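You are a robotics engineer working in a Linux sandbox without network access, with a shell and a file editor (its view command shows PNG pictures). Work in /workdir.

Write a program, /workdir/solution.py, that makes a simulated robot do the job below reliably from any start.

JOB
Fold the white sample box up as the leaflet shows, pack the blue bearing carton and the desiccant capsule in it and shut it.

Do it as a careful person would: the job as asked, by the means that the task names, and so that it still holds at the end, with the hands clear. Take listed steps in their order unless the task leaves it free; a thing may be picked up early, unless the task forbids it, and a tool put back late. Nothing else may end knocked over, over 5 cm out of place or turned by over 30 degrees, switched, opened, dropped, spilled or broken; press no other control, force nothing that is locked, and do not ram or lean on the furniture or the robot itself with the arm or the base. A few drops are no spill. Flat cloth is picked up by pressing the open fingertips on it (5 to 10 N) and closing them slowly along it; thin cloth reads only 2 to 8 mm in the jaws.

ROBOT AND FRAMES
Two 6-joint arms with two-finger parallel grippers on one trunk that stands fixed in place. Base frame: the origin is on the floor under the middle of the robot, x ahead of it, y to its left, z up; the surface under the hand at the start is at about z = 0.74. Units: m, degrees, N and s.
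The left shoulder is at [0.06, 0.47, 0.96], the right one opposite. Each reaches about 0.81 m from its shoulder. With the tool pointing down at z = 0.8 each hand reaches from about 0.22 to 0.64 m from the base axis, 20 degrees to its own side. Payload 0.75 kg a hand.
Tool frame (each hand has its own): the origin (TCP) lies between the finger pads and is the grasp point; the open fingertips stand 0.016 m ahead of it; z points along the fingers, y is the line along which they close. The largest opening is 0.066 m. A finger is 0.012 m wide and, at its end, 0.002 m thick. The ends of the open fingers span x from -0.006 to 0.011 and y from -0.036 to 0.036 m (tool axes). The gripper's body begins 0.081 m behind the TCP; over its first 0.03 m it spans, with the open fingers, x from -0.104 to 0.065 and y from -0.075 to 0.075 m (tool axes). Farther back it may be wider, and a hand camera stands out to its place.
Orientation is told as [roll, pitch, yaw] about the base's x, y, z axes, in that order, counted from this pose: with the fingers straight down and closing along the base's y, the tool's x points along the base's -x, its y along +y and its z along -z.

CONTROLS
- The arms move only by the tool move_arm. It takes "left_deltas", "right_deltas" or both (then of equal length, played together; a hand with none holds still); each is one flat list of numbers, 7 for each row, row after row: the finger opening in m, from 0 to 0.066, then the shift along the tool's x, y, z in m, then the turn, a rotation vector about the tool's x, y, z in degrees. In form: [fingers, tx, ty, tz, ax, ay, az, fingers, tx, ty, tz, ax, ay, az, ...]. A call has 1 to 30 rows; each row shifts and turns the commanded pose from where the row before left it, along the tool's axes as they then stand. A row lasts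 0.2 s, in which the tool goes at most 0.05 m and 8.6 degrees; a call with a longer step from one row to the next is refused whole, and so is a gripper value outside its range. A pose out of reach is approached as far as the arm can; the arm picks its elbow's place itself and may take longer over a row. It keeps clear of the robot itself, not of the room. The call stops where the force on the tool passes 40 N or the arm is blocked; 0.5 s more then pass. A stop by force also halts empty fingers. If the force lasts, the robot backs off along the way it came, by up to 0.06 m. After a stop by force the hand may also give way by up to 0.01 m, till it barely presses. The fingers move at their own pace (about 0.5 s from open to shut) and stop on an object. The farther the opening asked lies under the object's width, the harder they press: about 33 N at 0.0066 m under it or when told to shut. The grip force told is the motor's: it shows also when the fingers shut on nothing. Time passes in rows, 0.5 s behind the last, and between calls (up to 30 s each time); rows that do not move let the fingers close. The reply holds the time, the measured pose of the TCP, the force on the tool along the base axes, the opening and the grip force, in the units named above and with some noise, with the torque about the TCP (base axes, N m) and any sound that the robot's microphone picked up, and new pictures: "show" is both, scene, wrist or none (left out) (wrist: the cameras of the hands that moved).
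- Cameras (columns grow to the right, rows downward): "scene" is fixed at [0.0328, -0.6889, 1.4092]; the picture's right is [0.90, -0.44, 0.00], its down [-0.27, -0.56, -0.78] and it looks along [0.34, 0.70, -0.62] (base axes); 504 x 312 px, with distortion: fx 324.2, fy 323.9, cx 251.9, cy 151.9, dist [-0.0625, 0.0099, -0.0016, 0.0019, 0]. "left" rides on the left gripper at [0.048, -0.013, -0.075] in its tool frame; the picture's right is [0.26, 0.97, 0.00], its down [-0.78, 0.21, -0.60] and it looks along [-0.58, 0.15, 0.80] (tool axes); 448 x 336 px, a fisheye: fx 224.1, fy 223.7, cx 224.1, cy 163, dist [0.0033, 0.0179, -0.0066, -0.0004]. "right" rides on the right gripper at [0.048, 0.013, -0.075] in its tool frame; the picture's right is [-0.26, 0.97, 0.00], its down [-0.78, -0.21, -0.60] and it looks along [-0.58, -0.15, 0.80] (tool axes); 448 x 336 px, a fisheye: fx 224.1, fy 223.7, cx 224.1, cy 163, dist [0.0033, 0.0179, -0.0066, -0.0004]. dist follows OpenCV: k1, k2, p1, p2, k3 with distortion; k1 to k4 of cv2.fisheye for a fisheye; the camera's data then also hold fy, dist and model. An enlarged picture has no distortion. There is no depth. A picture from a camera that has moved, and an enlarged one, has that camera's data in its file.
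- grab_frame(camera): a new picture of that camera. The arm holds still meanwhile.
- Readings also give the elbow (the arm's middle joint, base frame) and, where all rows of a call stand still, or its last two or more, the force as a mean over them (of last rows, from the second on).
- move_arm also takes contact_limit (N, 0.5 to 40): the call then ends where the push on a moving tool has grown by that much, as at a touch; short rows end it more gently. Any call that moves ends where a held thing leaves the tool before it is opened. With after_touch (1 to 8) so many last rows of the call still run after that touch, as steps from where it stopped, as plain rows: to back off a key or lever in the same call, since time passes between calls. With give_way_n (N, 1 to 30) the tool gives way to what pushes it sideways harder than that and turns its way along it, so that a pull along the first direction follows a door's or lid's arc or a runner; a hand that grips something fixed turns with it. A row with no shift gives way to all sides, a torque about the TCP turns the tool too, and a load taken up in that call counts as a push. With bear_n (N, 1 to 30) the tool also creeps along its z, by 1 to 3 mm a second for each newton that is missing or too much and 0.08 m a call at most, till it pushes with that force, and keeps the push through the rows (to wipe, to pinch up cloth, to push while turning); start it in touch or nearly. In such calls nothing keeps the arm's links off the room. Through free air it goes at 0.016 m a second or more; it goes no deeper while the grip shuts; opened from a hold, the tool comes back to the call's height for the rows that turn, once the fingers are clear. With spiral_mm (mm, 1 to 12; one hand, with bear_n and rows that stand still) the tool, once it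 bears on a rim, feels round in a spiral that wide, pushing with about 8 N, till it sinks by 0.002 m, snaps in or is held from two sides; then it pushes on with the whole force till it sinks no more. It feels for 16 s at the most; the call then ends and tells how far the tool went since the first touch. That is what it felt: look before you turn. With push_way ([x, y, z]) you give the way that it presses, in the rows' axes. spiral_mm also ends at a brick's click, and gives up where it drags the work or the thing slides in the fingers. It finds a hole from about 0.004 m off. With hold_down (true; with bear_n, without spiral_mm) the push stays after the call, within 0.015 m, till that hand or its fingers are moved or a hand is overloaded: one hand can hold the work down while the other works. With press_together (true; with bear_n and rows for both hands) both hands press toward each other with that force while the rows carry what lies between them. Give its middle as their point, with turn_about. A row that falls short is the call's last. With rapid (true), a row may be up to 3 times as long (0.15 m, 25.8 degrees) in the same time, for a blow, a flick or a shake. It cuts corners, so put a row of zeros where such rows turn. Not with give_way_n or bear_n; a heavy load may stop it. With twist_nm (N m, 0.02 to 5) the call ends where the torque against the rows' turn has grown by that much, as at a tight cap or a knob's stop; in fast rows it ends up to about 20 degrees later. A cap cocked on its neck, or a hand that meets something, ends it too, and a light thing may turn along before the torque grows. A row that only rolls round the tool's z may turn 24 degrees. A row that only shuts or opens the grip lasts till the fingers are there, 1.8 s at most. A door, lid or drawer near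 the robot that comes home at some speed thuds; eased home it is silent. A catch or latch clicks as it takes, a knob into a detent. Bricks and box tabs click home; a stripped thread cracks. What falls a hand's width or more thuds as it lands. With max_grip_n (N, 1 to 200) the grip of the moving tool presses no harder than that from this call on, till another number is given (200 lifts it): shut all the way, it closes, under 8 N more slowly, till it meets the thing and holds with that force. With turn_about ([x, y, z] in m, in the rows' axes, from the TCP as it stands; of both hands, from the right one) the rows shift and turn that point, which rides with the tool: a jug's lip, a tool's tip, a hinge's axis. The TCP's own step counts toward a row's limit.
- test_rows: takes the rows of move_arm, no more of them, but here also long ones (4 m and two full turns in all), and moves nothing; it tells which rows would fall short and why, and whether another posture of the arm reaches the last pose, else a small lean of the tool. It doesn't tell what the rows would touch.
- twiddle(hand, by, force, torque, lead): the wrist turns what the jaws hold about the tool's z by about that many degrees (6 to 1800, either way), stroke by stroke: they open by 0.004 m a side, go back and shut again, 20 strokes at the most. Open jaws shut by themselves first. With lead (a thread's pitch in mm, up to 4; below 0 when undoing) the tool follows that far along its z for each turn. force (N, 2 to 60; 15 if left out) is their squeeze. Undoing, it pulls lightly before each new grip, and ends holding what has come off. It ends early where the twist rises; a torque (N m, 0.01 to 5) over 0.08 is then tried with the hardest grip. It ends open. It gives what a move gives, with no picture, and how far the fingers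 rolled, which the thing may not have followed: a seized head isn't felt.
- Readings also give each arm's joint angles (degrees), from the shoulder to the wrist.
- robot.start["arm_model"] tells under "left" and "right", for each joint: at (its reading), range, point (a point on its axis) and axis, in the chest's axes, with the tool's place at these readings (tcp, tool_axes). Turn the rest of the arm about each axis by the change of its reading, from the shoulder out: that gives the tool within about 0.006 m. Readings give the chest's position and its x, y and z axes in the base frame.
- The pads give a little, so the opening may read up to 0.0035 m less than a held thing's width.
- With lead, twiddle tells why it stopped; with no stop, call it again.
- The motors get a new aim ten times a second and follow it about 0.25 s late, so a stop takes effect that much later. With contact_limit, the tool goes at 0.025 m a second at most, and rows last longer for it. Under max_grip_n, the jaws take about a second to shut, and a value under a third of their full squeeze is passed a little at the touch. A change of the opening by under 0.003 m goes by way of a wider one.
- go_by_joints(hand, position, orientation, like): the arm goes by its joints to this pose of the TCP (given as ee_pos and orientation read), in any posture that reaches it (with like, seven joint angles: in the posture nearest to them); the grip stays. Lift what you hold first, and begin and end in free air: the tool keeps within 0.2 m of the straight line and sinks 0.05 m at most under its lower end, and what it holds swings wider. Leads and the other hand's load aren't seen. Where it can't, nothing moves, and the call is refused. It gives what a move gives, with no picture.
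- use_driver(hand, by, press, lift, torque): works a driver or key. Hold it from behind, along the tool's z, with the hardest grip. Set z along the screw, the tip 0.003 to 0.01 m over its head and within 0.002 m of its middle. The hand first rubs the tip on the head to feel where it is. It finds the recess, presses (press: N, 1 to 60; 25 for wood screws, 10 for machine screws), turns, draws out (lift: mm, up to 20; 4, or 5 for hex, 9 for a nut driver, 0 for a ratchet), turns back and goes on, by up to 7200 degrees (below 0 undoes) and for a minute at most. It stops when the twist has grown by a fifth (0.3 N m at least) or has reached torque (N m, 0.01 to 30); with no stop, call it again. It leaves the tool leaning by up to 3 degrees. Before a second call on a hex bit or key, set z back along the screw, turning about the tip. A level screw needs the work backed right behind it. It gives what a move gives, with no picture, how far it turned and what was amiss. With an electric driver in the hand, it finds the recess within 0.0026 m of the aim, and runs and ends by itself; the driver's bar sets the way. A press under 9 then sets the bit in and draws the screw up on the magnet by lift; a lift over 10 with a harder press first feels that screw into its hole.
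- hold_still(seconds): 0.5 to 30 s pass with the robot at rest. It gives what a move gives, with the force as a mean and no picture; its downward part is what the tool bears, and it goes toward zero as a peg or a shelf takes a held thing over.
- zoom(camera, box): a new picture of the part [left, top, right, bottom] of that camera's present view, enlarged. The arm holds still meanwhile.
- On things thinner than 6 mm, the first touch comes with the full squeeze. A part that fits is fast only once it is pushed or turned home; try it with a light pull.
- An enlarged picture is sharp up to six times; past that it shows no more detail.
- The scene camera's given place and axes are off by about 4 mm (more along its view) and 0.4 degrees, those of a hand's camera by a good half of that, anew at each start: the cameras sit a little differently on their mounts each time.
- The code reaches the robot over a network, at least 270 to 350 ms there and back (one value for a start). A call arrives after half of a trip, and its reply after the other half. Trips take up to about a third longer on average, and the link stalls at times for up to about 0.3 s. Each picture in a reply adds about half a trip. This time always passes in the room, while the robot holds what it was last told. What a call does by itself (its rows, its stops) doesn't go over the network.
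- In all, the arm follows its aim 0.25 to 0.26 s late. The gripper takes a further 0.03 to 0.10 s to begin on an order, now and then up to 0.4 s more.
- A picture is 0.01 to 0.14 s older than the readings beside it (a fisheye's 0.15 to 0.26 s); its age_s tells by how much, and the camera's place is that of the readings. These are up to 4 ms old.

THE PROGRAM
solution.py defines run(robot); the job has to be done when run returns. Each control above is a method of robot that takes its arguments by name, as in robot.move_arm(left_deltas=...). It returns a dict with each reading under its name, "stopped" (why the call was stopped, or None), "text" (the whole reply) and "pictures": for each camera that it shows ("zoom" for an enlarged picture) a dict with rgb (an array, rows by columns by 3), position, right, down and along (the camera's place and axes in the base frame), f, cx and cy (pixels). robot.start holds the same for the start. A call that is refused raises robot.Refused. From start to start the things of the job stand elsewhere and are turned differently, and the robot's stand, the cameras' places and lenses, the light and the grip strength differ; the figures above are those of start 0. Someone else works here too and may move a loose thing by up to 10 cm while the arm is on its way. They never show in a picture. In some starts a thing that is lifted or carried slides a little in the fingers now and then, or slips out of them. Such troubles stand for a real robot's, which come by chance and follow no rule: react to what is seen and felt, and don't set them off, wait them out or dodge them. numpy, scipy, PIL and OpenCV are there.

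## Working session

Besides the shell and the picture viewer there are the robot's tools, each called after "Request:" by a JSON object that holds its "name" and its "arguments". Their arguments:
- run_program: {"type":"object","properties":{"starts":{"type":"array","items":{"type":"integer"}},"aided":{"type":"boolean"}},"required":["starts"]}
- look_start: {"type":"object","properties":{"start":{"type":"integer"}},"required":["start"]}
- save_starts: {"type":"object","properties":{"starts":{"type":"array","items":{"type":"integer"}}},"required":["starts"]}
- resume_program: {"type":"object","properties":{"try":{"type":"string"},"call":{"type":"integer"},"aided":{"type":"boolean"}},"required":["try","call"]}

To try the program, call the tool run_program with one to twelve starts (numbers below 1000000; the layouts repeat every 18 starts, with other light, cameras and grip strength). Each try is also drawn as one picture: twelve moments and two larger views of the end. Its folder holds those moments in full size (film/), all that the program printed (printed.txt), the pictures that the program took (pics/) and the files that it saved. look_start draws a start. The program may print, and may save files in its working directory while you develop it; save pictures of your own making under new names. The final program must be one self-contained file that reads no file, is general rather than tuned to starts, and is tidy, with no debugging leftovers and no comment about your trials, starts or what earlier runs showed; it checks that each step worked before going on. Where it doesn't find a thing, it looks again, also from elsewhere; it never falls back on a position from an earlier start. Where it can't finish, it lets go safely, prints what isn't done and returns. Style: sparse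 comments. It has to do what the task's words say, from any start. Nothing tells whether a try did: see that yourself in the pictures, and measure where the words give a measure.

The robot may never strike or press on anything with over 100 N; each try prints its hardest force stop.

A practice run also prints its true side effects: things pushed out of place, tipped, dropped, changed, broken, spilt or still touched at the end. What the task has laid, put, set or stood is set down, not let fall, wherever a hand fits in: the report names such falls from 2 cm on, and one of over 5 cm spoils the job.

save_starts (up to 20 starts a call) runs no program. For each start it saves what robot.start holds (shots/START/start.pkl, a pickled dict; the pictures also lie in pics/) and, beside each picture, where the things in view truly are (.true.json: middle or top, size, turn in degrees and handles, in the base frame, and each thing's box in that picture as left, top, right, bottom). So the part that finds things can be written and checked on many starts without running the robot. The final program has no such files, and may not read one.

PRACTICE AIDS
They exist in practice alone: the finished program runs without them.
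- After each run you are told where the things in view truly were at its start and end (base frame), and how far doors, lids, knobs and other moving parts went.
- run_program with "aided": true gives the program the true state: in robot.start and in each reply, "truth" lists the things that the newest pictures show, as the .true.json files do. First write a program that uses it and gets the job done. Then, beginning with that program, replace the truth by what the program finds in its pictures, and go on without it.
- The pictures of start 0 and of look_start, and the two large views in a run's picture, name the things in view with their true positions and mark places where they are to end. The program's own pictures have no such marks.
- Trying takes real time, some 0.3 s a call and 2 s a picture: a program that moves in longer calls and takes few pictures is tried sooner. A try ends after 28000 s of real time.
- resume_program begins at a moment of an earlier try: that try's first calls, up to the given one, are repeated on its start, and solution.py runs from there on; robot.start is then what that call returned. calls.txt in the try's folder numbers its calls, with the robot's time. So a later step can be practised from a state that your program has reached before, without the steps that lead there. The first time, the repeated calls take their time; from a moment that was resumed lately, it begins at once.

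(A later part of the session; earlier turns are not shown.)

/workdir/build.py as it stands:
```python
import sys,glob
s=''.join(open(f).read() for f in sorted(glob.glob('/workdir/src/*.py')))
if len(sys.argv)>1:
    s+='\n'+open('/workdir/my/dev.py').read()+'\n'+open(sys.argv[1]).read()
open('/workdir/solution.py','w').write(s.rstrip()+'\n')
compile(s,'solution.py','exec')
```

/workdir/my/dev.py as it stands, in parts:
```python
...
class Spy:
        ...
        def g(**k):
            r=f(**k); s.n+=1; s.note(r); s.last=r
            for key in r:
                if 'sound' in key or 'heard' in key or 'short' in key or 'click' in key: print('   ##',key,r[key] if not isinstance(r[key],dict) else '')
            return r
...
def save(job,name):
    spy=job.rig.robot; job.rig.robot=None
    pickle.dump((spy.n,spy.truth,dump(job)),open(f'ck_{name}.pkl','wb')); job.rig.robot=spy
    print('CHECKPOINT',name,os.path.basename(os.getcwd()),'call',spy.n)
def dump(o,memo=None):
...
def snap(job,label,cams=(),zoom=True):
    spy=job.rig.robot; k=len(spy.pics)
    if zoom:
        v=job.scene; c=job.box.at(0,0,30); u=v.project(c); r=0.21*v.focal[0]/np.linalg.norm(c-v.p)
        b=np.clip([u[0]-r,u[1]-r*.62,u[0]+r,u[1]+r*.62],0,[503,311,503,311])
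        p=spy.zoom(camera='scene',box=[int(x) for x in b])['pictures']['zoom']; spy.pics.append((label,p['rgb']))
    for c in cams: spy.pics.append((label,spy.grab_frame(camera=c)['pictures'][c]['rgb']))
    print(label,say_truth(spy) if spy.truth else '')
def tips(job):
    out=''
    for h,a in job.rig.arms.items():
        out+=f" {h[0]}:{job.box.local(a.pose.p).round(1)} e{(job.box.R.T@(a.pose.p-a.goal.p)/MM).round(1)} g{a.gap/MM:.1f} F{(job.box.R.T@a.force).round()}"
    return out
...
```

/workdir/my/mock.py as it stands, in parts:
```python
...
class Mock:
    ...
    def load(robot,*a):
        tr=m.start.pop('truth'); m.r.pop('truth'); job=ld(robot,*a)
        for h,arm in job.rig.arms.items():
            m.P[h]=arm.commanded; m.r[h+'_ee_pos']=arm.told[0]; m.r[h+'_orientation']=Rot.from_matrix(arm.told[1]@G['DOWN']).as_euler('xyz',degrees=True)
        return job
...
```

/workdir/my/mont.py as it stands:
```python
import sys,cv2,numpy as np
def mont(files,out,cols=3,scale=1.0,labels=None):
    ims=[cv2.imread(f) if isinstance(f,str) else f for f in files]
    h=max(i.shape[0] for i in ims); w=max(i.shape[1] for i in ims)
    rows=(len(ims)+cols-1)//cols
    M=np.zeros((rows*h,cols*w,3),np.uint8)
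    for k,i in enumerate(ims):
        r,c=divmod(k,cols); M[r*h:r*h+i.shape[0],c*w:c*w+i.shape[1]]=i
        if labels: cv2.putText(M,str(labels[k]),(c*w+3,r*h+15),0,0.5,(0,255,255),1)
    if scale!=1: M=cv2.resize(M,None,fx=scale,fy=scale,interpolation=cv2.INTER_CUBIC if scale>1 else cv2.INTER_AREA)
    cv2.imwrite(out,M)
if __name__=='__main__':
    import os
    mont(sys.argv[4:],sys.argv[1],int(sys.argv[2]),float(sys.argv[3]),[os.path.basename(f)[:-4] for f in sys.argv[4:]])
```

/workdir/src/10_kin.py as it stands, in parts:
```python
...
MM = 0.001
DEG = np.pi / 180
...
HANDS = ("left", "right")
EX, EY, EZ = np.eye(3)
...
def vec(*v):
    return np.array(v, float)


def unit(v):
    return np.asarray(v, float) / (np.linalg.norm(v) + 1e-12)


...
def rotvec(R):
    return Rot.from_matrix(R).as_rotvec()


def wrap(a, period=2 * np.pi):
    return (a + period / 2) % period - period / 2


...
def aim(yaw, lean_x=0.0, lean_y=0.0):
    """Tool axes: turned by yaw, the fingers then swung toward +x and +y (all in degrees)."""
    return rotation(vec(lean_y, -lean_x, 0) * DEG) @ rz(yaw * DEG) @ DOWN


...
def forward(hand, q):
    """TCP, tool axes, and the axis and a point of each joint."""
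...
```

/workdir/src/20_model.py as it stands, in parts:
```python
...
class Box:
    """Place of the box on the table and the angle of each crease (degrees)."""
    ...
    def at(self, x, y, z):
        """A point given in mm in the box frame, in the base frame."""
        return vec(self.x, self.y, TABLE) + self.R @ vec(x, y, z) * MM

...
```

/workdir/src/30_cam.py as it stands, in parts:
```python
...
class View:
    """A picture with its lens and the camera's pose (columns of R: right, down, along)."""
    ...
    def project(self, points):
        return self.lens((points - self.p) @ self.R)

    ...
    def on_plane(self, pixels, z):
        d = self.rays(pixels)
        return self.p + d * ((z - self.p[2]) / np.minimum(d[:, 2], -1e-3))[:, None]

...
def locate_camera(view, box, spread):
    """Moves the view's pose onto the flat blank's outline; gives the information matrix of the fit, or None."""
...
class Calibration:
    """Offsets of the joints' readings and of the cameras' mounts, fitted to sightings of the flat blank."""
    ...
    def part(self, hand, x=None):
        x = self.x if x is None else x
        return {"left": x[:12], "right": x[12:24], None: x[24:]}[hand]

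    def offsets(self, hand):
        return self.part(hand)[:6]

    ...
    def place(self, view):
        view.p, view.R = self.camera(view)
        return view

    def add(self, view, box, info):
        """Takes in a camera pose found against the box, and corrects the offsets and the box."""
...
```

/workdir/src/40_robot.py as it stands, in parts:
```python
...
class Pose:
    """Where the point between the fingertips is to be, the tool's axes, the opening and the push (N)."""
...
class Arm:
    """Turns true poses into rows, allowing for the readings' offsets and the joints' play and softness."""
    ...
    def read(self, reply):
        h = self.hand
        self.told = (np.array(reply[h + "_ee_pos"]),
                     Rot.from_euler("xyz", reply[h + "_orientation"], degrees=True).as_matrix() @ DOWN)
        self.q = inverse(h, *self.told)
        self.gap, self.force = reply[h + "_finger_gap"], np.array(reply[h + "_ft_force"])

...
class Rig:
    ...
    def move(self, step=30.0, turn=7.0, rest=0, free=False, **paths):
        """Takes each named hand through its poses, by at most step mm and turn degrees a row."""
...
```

```bash
cd /workdir; cat $(ls -d runs/* | tail -1)/printed.txt | cut -c1-220 | head -40
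```

```text
None 0.15260628969811646 0.03 [ 0.338 -0.088 -3.688]
right 0.12423681323473829 0.31 [ 0.336 -0.08  -3.641]
 l:[-62.1 405.5 211.9] e[-0.4 -1.1  1.9] g66.3 F[ 7. -3.  2.] r:[ -3.7 -10.7 161.8] e[ 1.3 -0.3  1.8] g66.0 F[10. 13. -1.]
right 0.9899446408664502 0.29 [ 0.334 -0.077 -3.725]
 l:[-61.1 402.5 212. ] e[-0.6 -1.1  2. ] g66.3 F[ 6. -4.  1.] r:[-30.4 -64.  130.2] e[-0.4 -0.2  0.2] g66.0 F[1. 1. 3.]
right 1.6096464844760385 0.06 [ 0.336 -0.078 -3.655]
 l:[-62.4 404.  211.9] e[-0.9 -0.9  1.9] g66.3 F[ 5. -4.  0.] r:[ -5.8   7.  129.9] e[ 0.4 -1.7 -0.1] g66.0 F[-5. -8.  3.]
right 0.9866433954399344 0.08 [ 0.336 -0.078 -3.618]
 l:[-63.2 404.1 211.9] e[-1.1 -0.8  1.9] g66.3 F[ 4. -3.  1.] r:[ 22.  21. 110.] e[-0.4  0.5  0. ] g66.0 F[-10. -10.   2.]
right 1.0372864217273006 0.08 [ 0.337 -0.077 -3.577]
 l:[-63.7 403.  211.9] e[-1.1 -0.7  1.9] g66.3 F[ 4. -3. -1.] r:[ -2.9 -61.4 141.1] e[0.7 0.5 1.1] g66.0 F[ 4.  7. -1.]
right 0.7017994384693702 0.13 [ 0.338 -0.077 -3.543]
 l:[-14.7  87.  157.5] e[-1.2 -1.  -2.5] g66.3 F[-4.  5.  2.] r:[ -24.2 -256.4  211.1] e[-1.8 -1.9  1.1] g66.0 F[ 7.  6. -1.]
left 0.14954897510715257 0.39 [ 0.34  -0.079 -3.794]
 l:[-49.4 137.6 129.1] e[-0.5  1.1 -0.9] g66.3 F[ 1. -1.  3.] r:[ -24.8 -256.7  210.9] e[-1.7 -3.4  0.9] g66.0 F[ 6.  4. -1.]
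left 1.166654864234228 0.14 [ 0.341 -0.079 -3.907]
 l:[-13.6  70.9 130.1] e[1.7 2.1 0.1] g66.3 F[-6. 10.  1.] r:[ -25.  -257.1  210.7] e[-1.6 -4.3  0.7] g66.0 F[ 5.  4. -2.]
left 1.3979047086150915 0.13 [ 0.341 -0.079 -3.933]
 l:[ 14.6  59.4 109.4] e[-0.5 -1.5 -0.6] g66.3 F[-11.   9.   1.] r:[ -25.2 -257.3  210.7] e[-1.7 -4.5  0.7] g66.0 F[ 3.  3. -1.]
left 0.7372959336214617 0.19 [ 0.341 -0.08  -3.929]
 l:[-20.4 138.9 140.8] e[-0.1 -0.   0.8] g66.3 F[-0.  2.  2.] r:[ -25.7 -257.3  210.7] e[-2.1 -5.   0.7] g66.0 F[ 3.  2. -1.]
left 1.0254078960951791 0.17 [ 0.341 -0.08  -3.962]
{'x': 0.344, 'y': -0.081, 'yaw': np.float64(-0.06108652381980163), 'angles': {'front': -0.0, 'top': -0.0, 'inner': 0.0, 'back': -0.0, 'lid': 0.0, 'flap': 0.0, 'far': -0.0, 'far front ear': -0.0, 'far back ear': 0.0, 'far
left [-0.085 -0.193  0.72   0.687  0.088  2.02 ] [ 0.57  -1.279 -2.743] [ 0.027 -0.027  0.033]
right [-1.822  0.079  0.035  3.862  2.008 -3.963] [-3.246 -0.796  2.741] [-0.183 -0.076 -0.046]
CHECKPOINT cal 008_start8 call 23
 l:[ 0.9 31.9 25.4] e[0.9 1.9 0.4] g0.0 F[-7.  8.  3.] r:[ -32.4 -119.7  109. ] e[ 0.3  2.6 -1. ] g0.3 F[-5. -6.  2.]
15  l:[ 2.2 30.6 14.7] e[ 2.2  0.6 -0.3] g0.0 F[-7.  9.  5.] r:[ -32.2 -119.3  109.2] e[ 0.5  2.9 -0.8] g0.3 F[-4. -5.  2.]
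10  l:[ 1.7 30.5 10.3] e[1.7 0.5 0.3] g0.0 F[-7.  8.  5.] r:[ -32.1 -119.1  109.2] e[ 0.6  3.1 -0.8] g0.3 F[-5. -5.  2.]
7  l:[ 2.6 29.7  6.7] e[ 2.6 -0.3 -0.3] g0.0 F[-7.  9.  6.] r:[ -31.7 -119.   109.4] e[ 1.   3.3 -0.6] g0.3 F[-4. -5.  1.]
5  l:[ 2.9 29.6  5.2] e[ 2.9 -0.4  0.2] g0.0 F[-7.  8.  6.] r:[ -31.6 -118.8  109.5] e[ 1.1  3.5 -0.5] g0.3 F[-3. -4.  3.]
3  l:[ 3.5 28.8  4.5] e[ 3.5 -1.2  1.5] g0.0 F[-4.  6.  5.] r:[ -31.5 -118.7  109.5] e[ 1.2  3.6 -0.5] g0.3 F[-4. -4.  2.]
3  l:[ 3.8 28.3  3.8] e[ 3.8 -1.7  0.8] g0.0 F[-4.  5.  8.] r:[ -31.4 -118.5  109.6] e[ 1.3  3.8 -0.4] g0.3 F[-3. -4.  2.] [-0.007  0.782  0.377 -0.553  0.032  1.139]
6  l:[ 3.7 28.3  3.6] e[ 3.7 -1.7  0.6] g0.0 F[ 2. -2. 11.] r:[ -31.2 -118.4  109.8] e[ 1.5  3.9 -0.2] g0.3 F[-2. -3.  2.] [0.015 1.187 0.729 0.115 0.065 0.717]
9  l:[ 3.7 28.3  3.5] e[ 3.7 -1.7  0.5] g0.0 F[ 0. -3. 12.] r:[ -31.1 -118.1  109.8] e[ 1.6  4.1 -0.2] g0.3 F[-3. -3.  2.] [0.102 1.639 1.075 0.453 0.231 1.031]
12  l:[ 3.7 28.3  3.4] e[ 3.7 -1.7  0.4] g0.0 F[ 2. -5. 15.] r:[ -31.1 -118.   109.8] e[ 1.6  4.2 -0.2] g0.3 F[-3. -3.  2.] [0.161 2.098 1.332 1.114 0.43  0.792]
15  l:[ 3.6 28.3  3.4] e[ 3.6 -1.7  0.4] g0.0 F[ 2. -4. 20.] r:[ -31.  -117.9  109.8] e[ 1.7  4.3 -0.2] g0.3 F[-3. -3.  2.] [0.28  2.551 1.721 1.196 0.558 1.37 ]
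10  l:[ 3.6 28.3  3.5] e[ 3.6 -1.7  0.5] g0.0 F[ 6. -6. 15.] r:[ -30.9 -117.9  109.9] e[ 1.8  4.4 -0.1] g0.3 F[-1. -3.  2.] [ 0.262  1.814  1.3   -0.328  0.304  1.198]
hold [37|62s] box 0.344 -0.081 z0.741 -3.5 tilt0 
CHECKPOINT hold 008_start8 call 37
```

```bash
cd /workdir; cat > my/lib.py <<'E'
import glob,sys,pickle,json
exec(''.join(open(f).read() for f in sorted(glob.glob('/workdir/src/*.py'))))
np.set_printoptions(suppress=True, precision=3, linewidth=200)
sys.path.insert(0,'/workdir/my')
from mont import mont
def start(s): return pickle.load(open(f'/workdir/shots/{s}/start.pkl','rb'))
def truth(s): return {t['name']:t for c in ['scene','left','right'] for t in json.load(open(f'/workdir/shots/{s}/pics/000_{c}.true.json'))['things']}
def tbox(s):
    b=truth(s)['white sample box']; return Box(*b['centre'][:2],wrap((b['yaw']-180)*DEG))
def ortho(v,z,x0=0.0,x1=0.8,y0=-0.65,y1=0.55,res=0.003):
    Y,X=np.meshgrid(np.arange(y1,y0,-res),np.arange(x1,x0,-res)); uv=v.project(np.stack([X,Y,0*X+z],-1)).astype(np.float32)
    return cv2.remap(v.rgb[...,::-1],uv[...,0],uv[...,1],cv2.INTER_LINEAR)
E
cat > my/t.py <<'E'
exec(open('/workdir/my/lib.py').read())
ims=[]
for s in range(18):
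    v=View(start(s)['pictures']['scene']); im=ortho(v,0.74)
    for x in (0.2,0.3,0.4,0.5,0.6): cv2.line(im,(0,int((0.8-x)/.003)),(400,int((0.8-x)/.003)),(0,255,0),1)
    cv2.line(im,(183,0),(183,300),(0,255,0),1)
    l=v.project(np.array([[0.17,y,0.833] for y in(-.5,0,.5)])); g=v.on_plane(l,0.74)
    cv2.polylines(im,[np.c_[(0.55-g[:,1])/.003,(0.8-g[:,0])/.003].astype(np.int32)],False,(0,0,255))
    ims.append(im)
mont(ims,'my/a.png',4,1.0,list(range(18)))
E
python3 my/t.py
```

```text
(no output)
```

View /workdir/my/a.png

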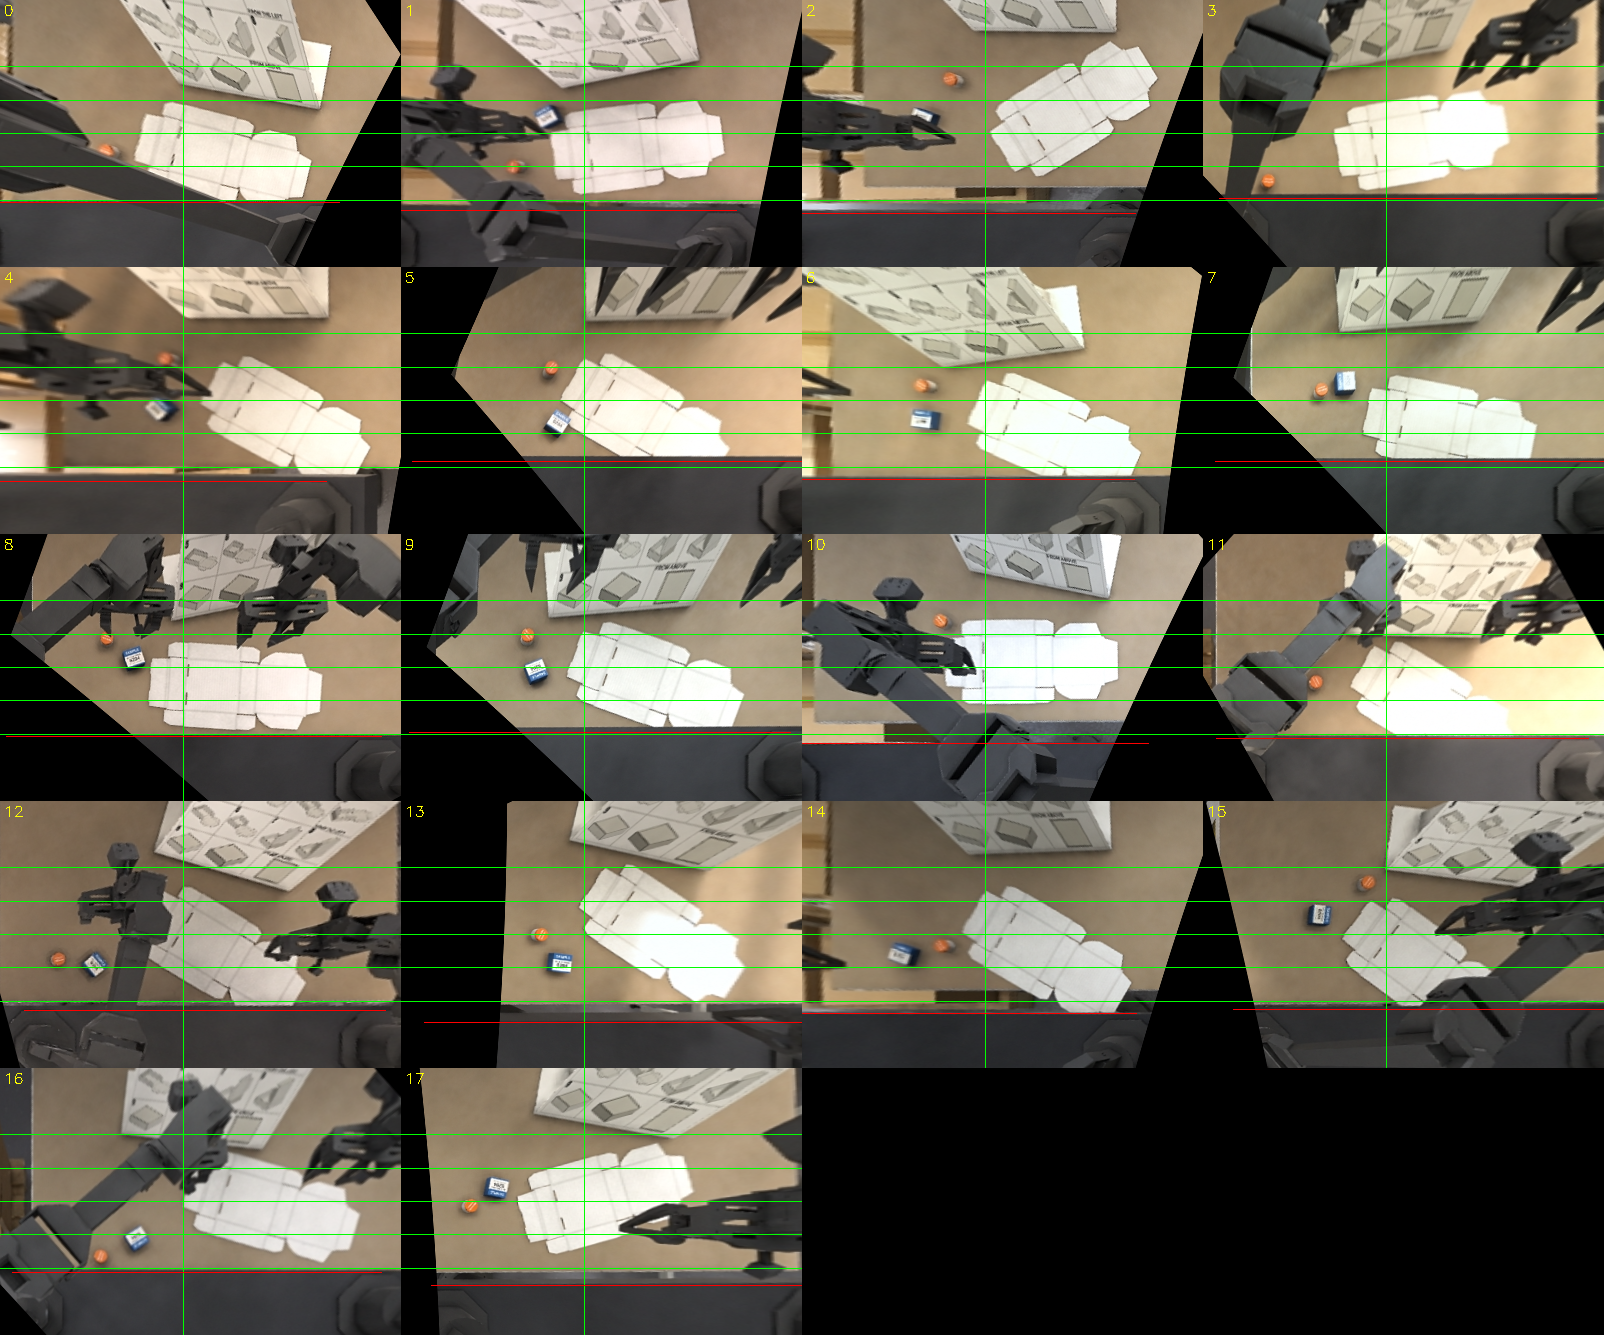

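```bash
cd /workdir; cat > src/35_hand.py <<'E'
# ---------------------------------------------------------------- the shape of the arms

def block(x0, x1, y0, y1, z0, z1):
    return np.array([(x, y, z) for x in (x0, x1) for y in (y0, y1) for z in (z0, z1)], float)


FINGER = np.array([(x, y, z) for z, xs, ys in ((16, (-2.5, 7.5), (0, 2)), (-41, (-27, 27), (4, 24)),
                                               (-51, (-27, 27), (4.5, 25.5))) for x in xs for y in ys])
FINGER_ROOT = block(-20, 20, 5, 25.5, -81, -51)
BODY = [np.r_[block(-22, 22, -75, 75, -104, -81), block(-35, 35, -20, 20, -104, -100)],
        block(-24, 24, -22, 22, -160, -104),
        block(-24, 24, -32, 32, -225, -160),
        np.r_[block(-107, -100, -22, 22, -122, -95), block(-70, -62, -22, 22, -138, -113)],
        block(-70, -24, -12, 12, -138, -122)]
LENS = block(38, 64, -13, 13, -92, -66)


def hand_parts(hand, gap):
    """Convex pieces of a hand in its tool frame; the first two are the fingers."""
    sides = [(part + EY * gap / MM / 2) * vec(1, s, 1) for part in (FINGER, FINGER_ROOT) for s in (1, -1)]
    return [part * MM for part in sides + BODY + [LENS + EY * (13 if hand == "right" else -13)]]


def arm_parts(hand, q, gap):
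    p, R, axes, points = forward(hand, q)
    parts = [part @ R.T + p for part in hand_parts(hand, gap)]
    for a, b in ((points[2], points[3]), (points[1], points[2])):
        along = unit(b - a)
        frame = np.array([along, axes[1], np.cross(along, axes[1])])
        parts.append(block(-0.03, np.linalg.norm(b - a) + 0.02, -0.04, 0.04, -0.035, 0.035) @ frame + a)
    return parts


E
cat > my/t.py <<'E'
exec(open('/workdir/my/lib.py').read())
from scipy.spatial import ConvexHull
cal=Calibration(); box=tbox(10)
st,log=pickle.load(open('/workdir/runs/006_start10/log.pkl','rb'))
v=View(st['pictures']['scene']); cal.add(v,box,locate_camera(v,box,2))
n={'left':0,'right':0}
for l in log:
    if isinstance(l[1],str) and n[l[0]]<14:
        h=l[0]; a=Arm(h,cal,l[2]); v=View(l[3]['pictures'][h]); v.hand=h; v.q=a.q; cal.place(v)
        info=locate_camera(v,box,8 if n[h]==0 else 2); n[h]+=1
        if info is not None: cal.add(v,box,info)
print(box.x,box.y,box.yaw/DEG)
for h in HANDS: print(h,cal.part(h)[:6]/DEG,cal.part(h)[6:9]/MM,cal.part(h)[9:]/DEG)
pickle.dump(cal.x,open('my/cal10.pkl','wb'))
def draw(v,parts,s):
    im=cv2.resize((255*(v.rgb[...,::-1]/255.)**.55).astype(np.uint8),None,fx=s,fy=s,interpolation=cv2.INTER_CUBIC)
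    for P in parts:
        t=np.linspace(0,1,8)[:,None,None,None]; Q=(P[None,:,None]*t+P[None,None]*(1-t)).reshape(-1,3)
        u=(v.project(Q)+.5)*s-.5; cv2.polylines(im,[(cv2.convexHull(u.astype(np.float32))*16).astype(np.int32)],True,(0,0,255),1,cv2.LINE_AA,4)
    return im
L=pickle.load(open('/workdir/runs/005_start10/log.pkl','rb')); ims=[]
for i,k in((1,0),(1,1),(5,1),(2,0),(4,2),(5,2)):
    r=L[i][0]; a=Arm('right',cal,r); v=View(L[i][1+k])
    if k==2: v.hand='right'; v.q=a.q
    cal.place(v); ims.append(draw(v,arm_parts('right',a.q+cal.offsets('right'),a.gap)[:2 if k==2 else 11],1.2))
mont(ims,'my/a.png',3)
E
python3 my/t.py
```

```text
0.42354227221326185 -0.07336712436017515 0.184867364594144
left [-1.096  0.599 -0.263  3.669 -1.382  0.878] [-4.025  0.112  3.301] [-0.13  -0.117  0.023]
right [-0.321  0.022 -0.366  1.471 -1.29   1.121] [-0.543 -1.219 -0.151] [-0.309 -0.278  0.024]
```

View /workdir/my/a.png

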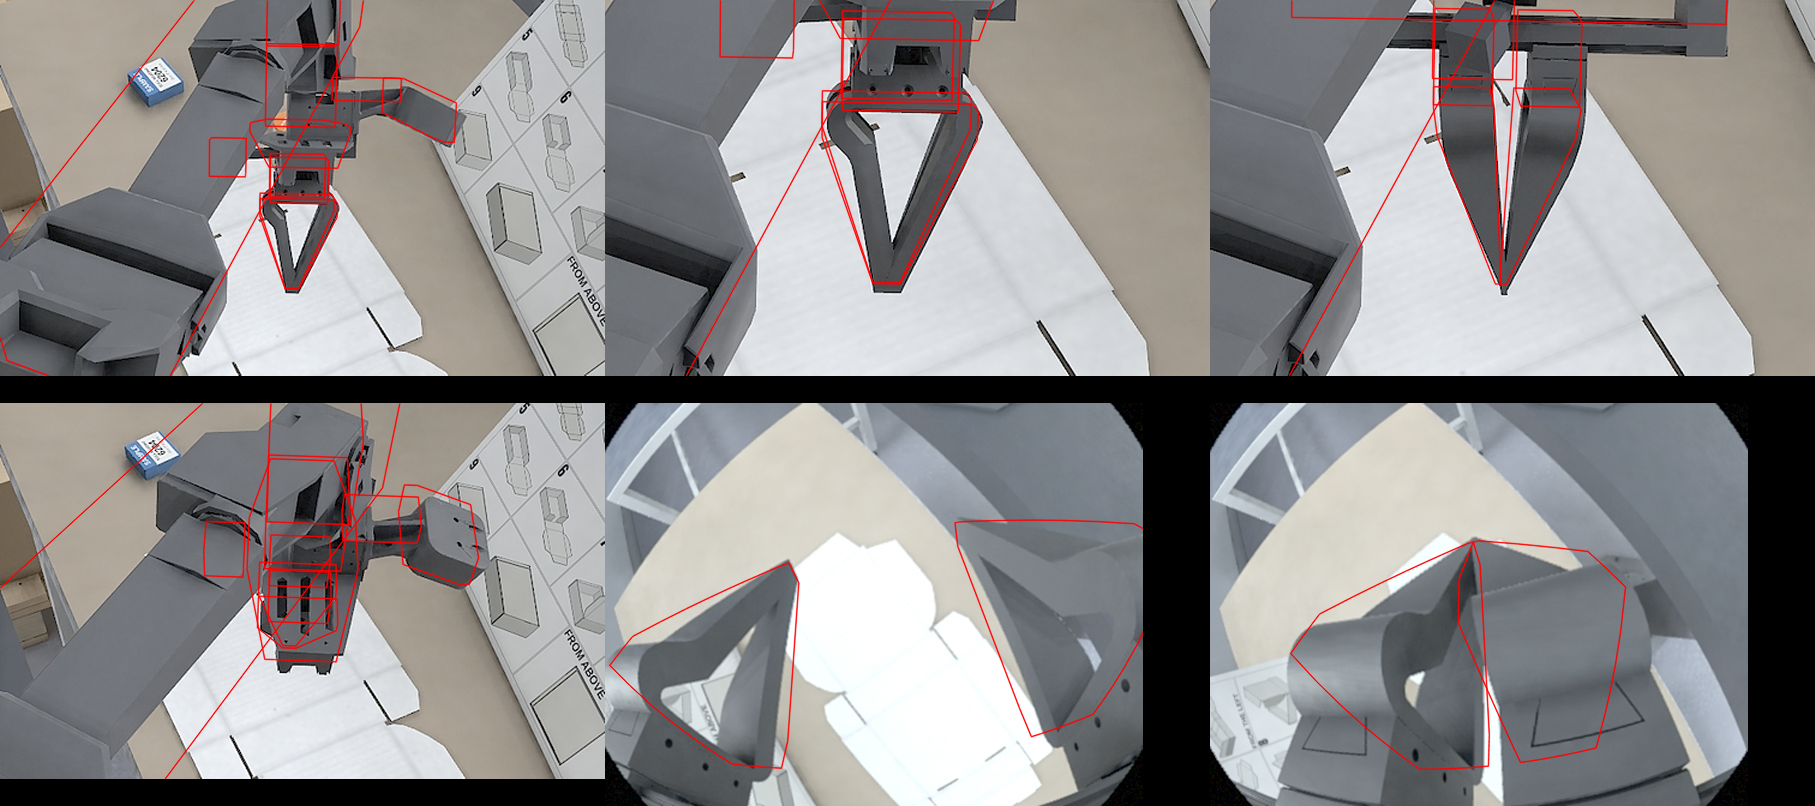

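```bash
cd /workdir; sed -i 's/block(-22, 22, -75, 75, -104, -81), block(-35, 35, -20, 20, -104, -100)/block(-20, 20, -76, 76, -104, -76), block(-34, 34, -20, 20, -104, -98)/' src/35_hand.py
cat >> my/dev.py <<'E'
class Job: pass
def resume(robot,run,name):
    global SPY
    job=load(robot,run,name); SPY=job.rig.robot
    return job,job.rig,job.box
def finger(p,R,gap,s,force=(0,0,0)):
    return Pose(p-R[:,1]*s*gap/2,R,gap,force)
E
cat > my/e2.py <<'E'
def experiment(robot):
    job,rig,box=resume(robot,'008','hold')
    R=box.R@aim(90,8,15)
    f=lambda x,z,F=(0,0,0),g=0.06,R=R:finger(box.at(x,-10,z),R,g,1,box.R@vec(*F))
    rig.move(free=True,right=[f(-133,100),f(-133,20)]); print(tips(job))
    rig.move(step=5,right=[f(-133,1),f(-133,1,(0,0,-2))]); snap(job,'down',['right']); print(tips(job))
    rig.move(step=2,right=[f(-125,1.5,(0,0,-1)),f(-125,1.5,(3,0,-1))]); snap(job,'push'); print(tips(job))
    for a in (10,20,35,50):
        r=48
        rig.move(step=2,right=f(-76.5-r*np.cos(a*DEG),1.5+r*np.sin(a*DEG),(3*np.cos(a*DEG),0,0))); snap(job,f'a{a}'); print(tips(job))
    snap(job,'end',['right','left'],False)
    save(job,'lift')
E
python3 build.py my/e2.py; python3 my/mock.py 8 | cut -c1-150 | tail -4
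```

```text
a50 [51|15s] box 0.344 -0.081 z0.741 -4.0 tilt0 
 l:[ 3.6 28.3  3.5] e[ 3.6 -1.7  0.5] g66.3 F[1. 0. 0.] r:[-67.4  -7.4  51.2] e[10.3  3.1  8.8] g60.0 F[ 1. -0. -0.]
end [53|15s] box 0.344 -0.081 z0.741 -4.0 tilt0 
CHECKPOINT lift mock call 53
```

Request:
{"name": "resume_program", "arguments": {"try": "008_start8", "call": 37, "aided": true}}

```text
start 8: the program ran to its end; ended at 66 s after 1 calls; force stops 0; side effects: sample box is still touched; picture: runs/009_start8/film.png
truly, at the start (base frame, m): white sample box middle [0.344, -0.081, 0.741], turned 176.0 degrees; blue bearing carton middle [0.422, 0.155, 0.75], turned -72.0 degrees; white sample box inside top [0.344, -0.082, 0.743], turned 176.0 degrees; desiccant capsule middle [0.478, 0.235, 0.75], turned 71.0 degrees; white sample box left side middle [0.445, -0.087, 0.741], turned to -0.0 degrees (shut 90.0, open 0.0); white sample box right side middle [0.243, -0.074, 0.741], turned to -0.0 degrees (shut 90.0, open 0.0); white sample box inner wall middle [0.355, 0.081, 0.741], turned to 0.0 degrees (shut 90.0, open 0.0); white sample box front wall middle [0.351, 0.025, 0.741], turned to -0.0 degrees (shut 90.0, open 0.0); white sample box back wall middle [0.338, -0.187, 0.741], turned to -0.0 degrees (shut 90.0, open 0.0); white sample box wall top middle [0.353, 0.053, 0.741], turned to -0.0 degrees (shut 90.0, open 0.0); white sample box left back ear middle [0.438, -0.193, 0.741], turned to 0.0 degrees (shut 90.0, open 0.0); white sample box right back ear middle [0.237, -0.18, 0.741], turned to 0.0 degrees (shut 90.0, open 0.0); white sample box left front ear middle [0.452, 0.02, 0.741], turned to -0.0 degrees (shut 90.0, open 0.0); white sample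 box right front ear middle [0.25, 0.033, 0.741], turned to -0.0 degrees (shut 90.0, open 0.0); white sample box lid middle [0.331, -0.288, 0.741], turned to 0.0 degrees (shut 90.0, open 0.0); white sample box left lid wing middle [0.422, -0.296, 0.741], turned to 0.0 degrees (shut 90.0, open 0.0)
truly, at the end (base frame, m): white sample box middle [0.344, -0.081, 0.741], turned 176.0 degrees; white sample box inside top [0.344, -0.083, 0.743], turned 176.0 degrees; desiccant capsule middle [0.478, 0.235, 0.75], turned 71.0 degrees; white sample box front wall middle [0.351, 0.025, 0.742], turned to 0.0 degrees (shut 90.0, open 0.0); white sample box right side middle [0.243, -0.074, 0.742], turned to 0.0 degrees (shut 90.0, open 0.0); white sample box wall top middle [0.353, 0.053, 0.742], turned to -0.0 degrees (shut 90.0, open 0.0); white sample box left side middle [0.445, -0.087, 0.742], turned to 0.0 degrees (shut 90.0, open 0.0); white sample box inner wall middle [0.355, 0.081, 0.742], turned to -0.0 degrees (shut 90.0, open 0.0); white sample box right front ear middle [0.25, 0.033, 0.742], turned to 0.0 degrees (shut 90.0, open 0.0); white sample box right back ear middle [0.237, -0.18, 0.742], turned to 0.0 degrees (shut 90.0, open 0.0); white sample box back wall middle [0.338, -0.187, 0.741], turned to 0.0 degrees (shut 90.0, open 0.0); white sample box left back ear middle [0.439, -0.193, 0.742], turned to 0.0 degrees (shut 90.0, open 0.0); white sample box right lid wing middle [0.24, -0.285, 0.741], turned to 0.0 degrees (shut 90.0, open 0.0); white sample box lid middle [0.331, -0.288, 0.741], turned to -0.0 degrees (shut 90.0, open 0.0); white sample box left lid wing middle [0.422, -0.297, 0.741], turned to 0.0 degrees (shut 90.0, open 0.0); white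 sample box lid flap middle [0.325, -0.384, 0.741], turned to -0.0 degrees (shut 90.0, open 0.0)
truly, parts that move: white sample box left side turns from 90 (shut) to 0 (open) degrees: -0 at the start, -0 to -0 on the way, 0 at the end; white sample box right side turns from 90 (shut) to 0 (open) degrees: -0 at the start, -0 to -0 on the way, 0 at the end; white sample box inner wall turns from 90 (shut) to 0 (open) degrees: 0 at the start, 0 to 0 on the way, -0 at the end; white sample box front wall turns from 90 (shut) to 0 (open) degrees: -0 at the start, -0 to -0 on the way, 0 at the end; white sample box back wall turns from 90 (shut) to 0 (open) degrees: -0 at the start, -0 to -0 on the way, 0 at the end; white sample box wall top turns from 90 (shut) to 0 (open) degrees: -0 at the start, -0 to -0 on the way, -0 at the end; white sample box left back ear turns from 90 (shut) to 0 (open) degrees: 0 at the start, 0 to 0 on the way, 0 at the end; white sample box right back ear turns from 90 (shut) to 0 (open) degrees: 0 at the start, 0 to 0 on the way, 0 at the end
Traceback (most recent call last):
  File "solution.py", line 635, in run
    try: experiment(robot)
         ~~~~~~~~~~^^^^^^^
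  File "solution.py", line 650, in experiment
    rig.move(free=True,right=[f(-133,100),f(-133,20)]); print(tips(job))
    ~~~~~~~~^^^^^^^^^^^^^^^^^^^^^^^^^^^^^^^^^^^^^^^^^^
  File "solution.py", line 540, in move
    raise Trouble(reply["stopped"])
<run_path>.Trouble: stopped in row 8 (right hand): the arm was blocked (arm near the robot's body); the commanded pose is now the measured one
```

View /workdir/my/sheet.png

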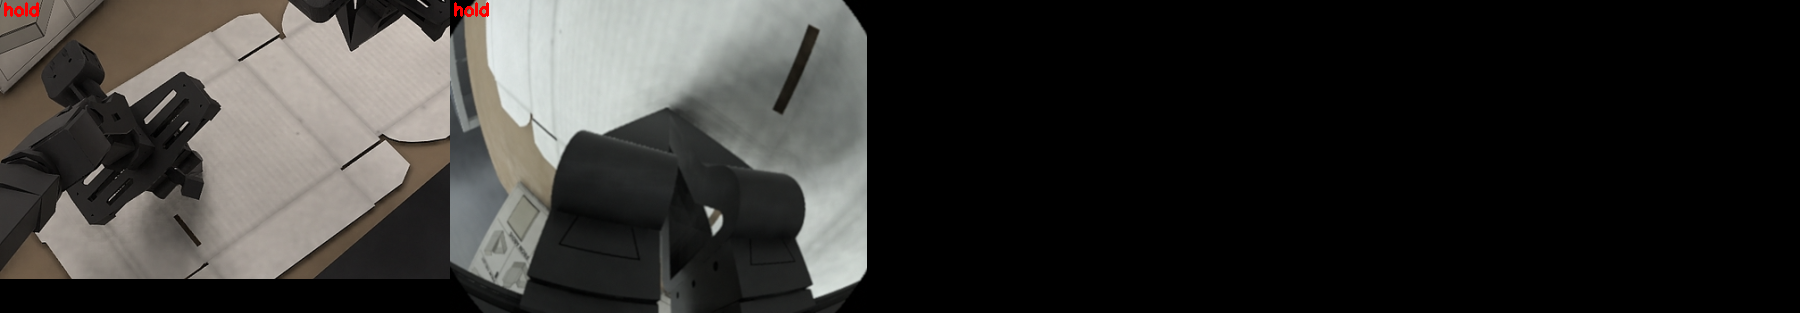

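```bash
cd /workdir; cat > my/e3.py <<'E'
import re
def probe(job,h,poses):
    a=job.rig.arms[h]; p0,R0=a.commanded; rows=[]
    for p,R in poses:
        rows+=[0.06,*(R0.T@(p-p0)),*rotvec(R0.T@R)/DEG]; p0,R0=p,R
    return job.rig.robot.r.test_rows(**{h+'_deltas':[float(v) for v in rows]})['text']
def experiment(robot):
    job,rig,box=resume(robot,'008','hold'); out=[]
    for yaw,lx,ly,z in [(90,0,0,.756),(90,8,15,.756),(90,0,0,.80),(90,0,0,.84),(0,0,0,.756),(180,0,0,.756),(90,-25,0,.756),(90,25,0,.756),(45,0,0,.756)]:
        R=aim(yaw,lx,ly); poses=[(vec(0.36,-0.2,0.9),R)]+[(vec(0.345-0.006*i,-0.2,z),R) for i in range(29)]
        t=probe(job,'right',poses); out.append((poses,t)); print(yaw,lx,ly,z,t[:210])
    for yaw,lx,ly,z in [(90,0,0,.756),(0,0,20,.756),(0,0,35,.756)]:
        R=aim(yaw,lx,ly); poses=[(vec(0.36,-0.2,0.9),R)]+[(vec(0.345,-0.2+0.006*i,z),R) for i in range(29)]
        t=probe(job,'right',poses); out.append((poses,t)); print(yaw,lx,ly,z,t[:210])
    pickle.dump((out,rig.left.q),open('probe.pkl','wb'))
E
python3 build.py my/e3.py
```

```text
(no output)
```

Request:
{"name": "resume_program", "arguments": {"try": "008_start8", "call": 37}}

```text
start 8: the program ran to its end; ended at 68 s after 12 calls; force stops 0; side effects: sample box is still touched; picture: runs/010_start8/film.png
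truly, at the start (base frame, m): white sample box middle [0.344, -0.081, 0.741], turned 176.0 degrees; blue bearing carton middle [0.422, 0.155, 0.75], turned -72.0 degrees; white sample box inside top [0.344, -0.082, 0.743], turned 176.0 degrees; desiccant capsule middle [0.478, 0.235, 0.75], turned 71.0 degrees; white sample box left side middle [0.445, -0.087, 0.741], turned to -0.0 degrees (shut 90.0, open 0.0); white sample box right side middle [0.243, -0.074, 0.741], turned to -0.0 degrees (shut 90.0, open 0.0); white sample box inner wall middle [0.355, 0.081, 0.741], turned to 0.0 degrees (shut 90.0, open 0.0); white sample box front wall middle [0.351, 0.025, 0.741], turned to -0.0 degrees (shut 90.0, open 0.0); white sample box back wall middle [0.338, -0.187, 0.741], turned to -0.0 degrees (shut 90.0, open 0.0); white sample box wall top middle [0.353, 0.053, 0.741], turned to -0.0 degrees (shut 90.0, open 0.0); white sample box left back ear middle [0.438, -0.193, 0.741], turned to 0.0 degrees (shut 90.0, open 0.0); white sample box right back ear middle [0.237, -0.18, 0.741], turned to 0.0 degrees (shut 90.0, open 0.0); white sample box left front ear middle [0.452, 0.02, 0.741], turned to -0.0 degrees (shut 90.0, open 0.0); white sample box right front ear middle [0.25, 0.033, 0.741], turned to -0.0 degrees (shut 90.0, open 0.0); white sample box lid middle [0.331, -0.288, 0.741], turned to 0.0 degrees (shut 90.0, open 0.0); white sample box left lid wing middle [0.422, -0.296, 0.741], turned to 0.0 degrees (shut 90.0, open 0.0)
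truly, at the end (base frame, m): white sample box middle [0.344, -0.08, 0.741], turned 176.0 degrees; white sample box inside top [0.344, -0.082, 0.743], turned 176.0 degrees; desiccant capsule middle [0.478, 0.235, 0.75], turned 71.0 degrees; white sample box front wall middle [0.351, 0.026, 0.741], turned to 0.0 degrees (shut 90.0, open 0.0); white sample box wall top middle [0.353, 0.053, 0.742], turned to -0.0 degrees (shut 90.0, open 0.0); white sample box left side middle [0.445, -0.087, 0.741], turned to 0.0 degrees (shut 90.0, open 0.0); white sample box right side middle [0.243, -0.074, 0.741], turned to 0.0 degrees (shut 90.0, open 0.0); white sample box inner wall middle [0.355, 0.081, 0.742], turned to -0.0 degrees (shut 90.0, open 0.0); white sample box right front ear middle [0.25, 0.033, 0.742], turned to 0.0 degrees (shut 90.0, open 0.0); white sample box back wall middle [0.338, -0.187, 0.741], turned to 0.0 degrees (shut 90.0, open 0.0); white sample box right back ear middle [0.237, -0.18, 0.741], turned to 0.0 degrees (shut 90.0, open 0.0); white sample box lid middle [0.331, -0.287, 0.741], turned to -0.0 degrees (shut 90.0, open 0.0); white sample box right lid wing middle [0.24, -0.285, 0.741], turned to 0.0 degrees (shut 90.0, open 0.0); white sample box left back ear middle [0.438, -0.192, 0.741], turned to 0.0 degrees (shut 90.0, open 0.0); white sample box left lid wing middle [0.422, -0.296, 0.742], turned to 0.0 degrees (shut 90.0, open 0.0); white sample box lid flap middle [0.325, -0.384, 0.741], turned to 0.0 degrees (shut 90.0, open 0.0)
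truly, parts that move: white sample box left side turns from 90 (shut) to 0 (open) degrees: -0 at the start, -0 to -0 on the way, 0 at the end; white sample box right side turns from 90 (shut) to 0 (open) degrees: -0 at the start, -0 to -0 on the way, 0 at the end; white sample box inner wall turns from 90 (shut) to 0 (open) degrees: 0 at the start, 0 to 0 on the way, -0 at the end; white sample box front wall turns from 90 (shut) to 0 (open) degrees: -0 at the start, -0 to -0 on the way, 0 at the end; white sample box back wall turns from 90 (shut) to 0 (open) degrees: -0 at the start, -0 to -0 on the way, 0 at the end; white sample box wall top turns from 90 (shut) to 0 (open) degrees: -0 at the start, -0 to -0 on the way, -0 at the end; white sample box left back ear turns from 90 (shut) to 0 (open) degrees: 0 at the start, 0 to 0 on the way, 0 at the end; white sample box right back ear turns from 90 (shut) to 0 (open) degrees: 0 at the start, 0 to 0 on the way, 0 at the end
90 0 0 0.756 right hand would fall short: row 19, 20, 21, 22, 23, 24, 25, 26, 27, 28, 29, 30 (row 19: the arm would meet the robot's body; short by 0.007 m and 0.0 degrees; no clear posture reaches the last pose from here)
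90 8 15 0.756 right hand would fall short: row 17, 18, 19, 20, 21, 22, 23, 24, 25, 26, 27, 28, 29, 30 (row 17: the arm would meet the robot's body; short by 0.006 m and 0.0 degrees; no clear posture reaches the last pose fro
90 0 0 0.8 right hand would fall short: row 28, 29, 30 (row 28: the arm would meet the robot's body; short by 0.007 m and 0.0 degrees; no clear posture reaches the last pose from here)
90 0 0 0.84 every row is in reach
0 0 0 0.756 right hand would fall short: row 22, 23, 24, 25, 26, 27, 28, 29, 30 (row 22: the arm would meet the robot's body; short by 0.008 m and 0.0 degrees; no clear posture reaches the last pose from here)
180 0 0 0.756 right hand would fall short: row 27, 28, 29, 30 (row 27: the arm would meet the robot's body; short by 0.008 m and 0.0 degrees; no clear posture reaches the last pose from here)
90 -25 0 0.756 right hand would fall short: row 30 (row 30: the arm would meet the robot's body; short by 0.004 m and 0.0 degrees; no clear posture reaches the last pose from here; it does with the tool turned by [0.0, 30.0, 
90 25 0 0.756 right hand would fall short: row 13, 14, 15, 16, 17, 18, 19, 20, 21, 22, 23, 24, 25, 26, 27, 28, 29, 30 (row 13: the arm would meet the robot's body; short by 0.005 m and 0.0 degrees; no clear posture reaches t
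45 0 0 0.756 right hand would fall short: row 21, 22, 23, 24, 25, 26, 27, 28, 29, 30 (row 21: the arm would meet the robot's body; short by 0.005 m and 0.0 degrees; no clear posture reaches the last pose from here)
90 0 0 0.756 right hand would fall short: row 19, 20, 21, 22, 23, 24, 25, 26, 27, 28, 29, 30 (row 19: the arm would meet the other arm; short by 0.008 m and 0.0 degrees; no clear posture reaches the last pose from here; it 
0 0 20 0.756 every row is in reach
0 0 35 0.756 every row is in reach
```

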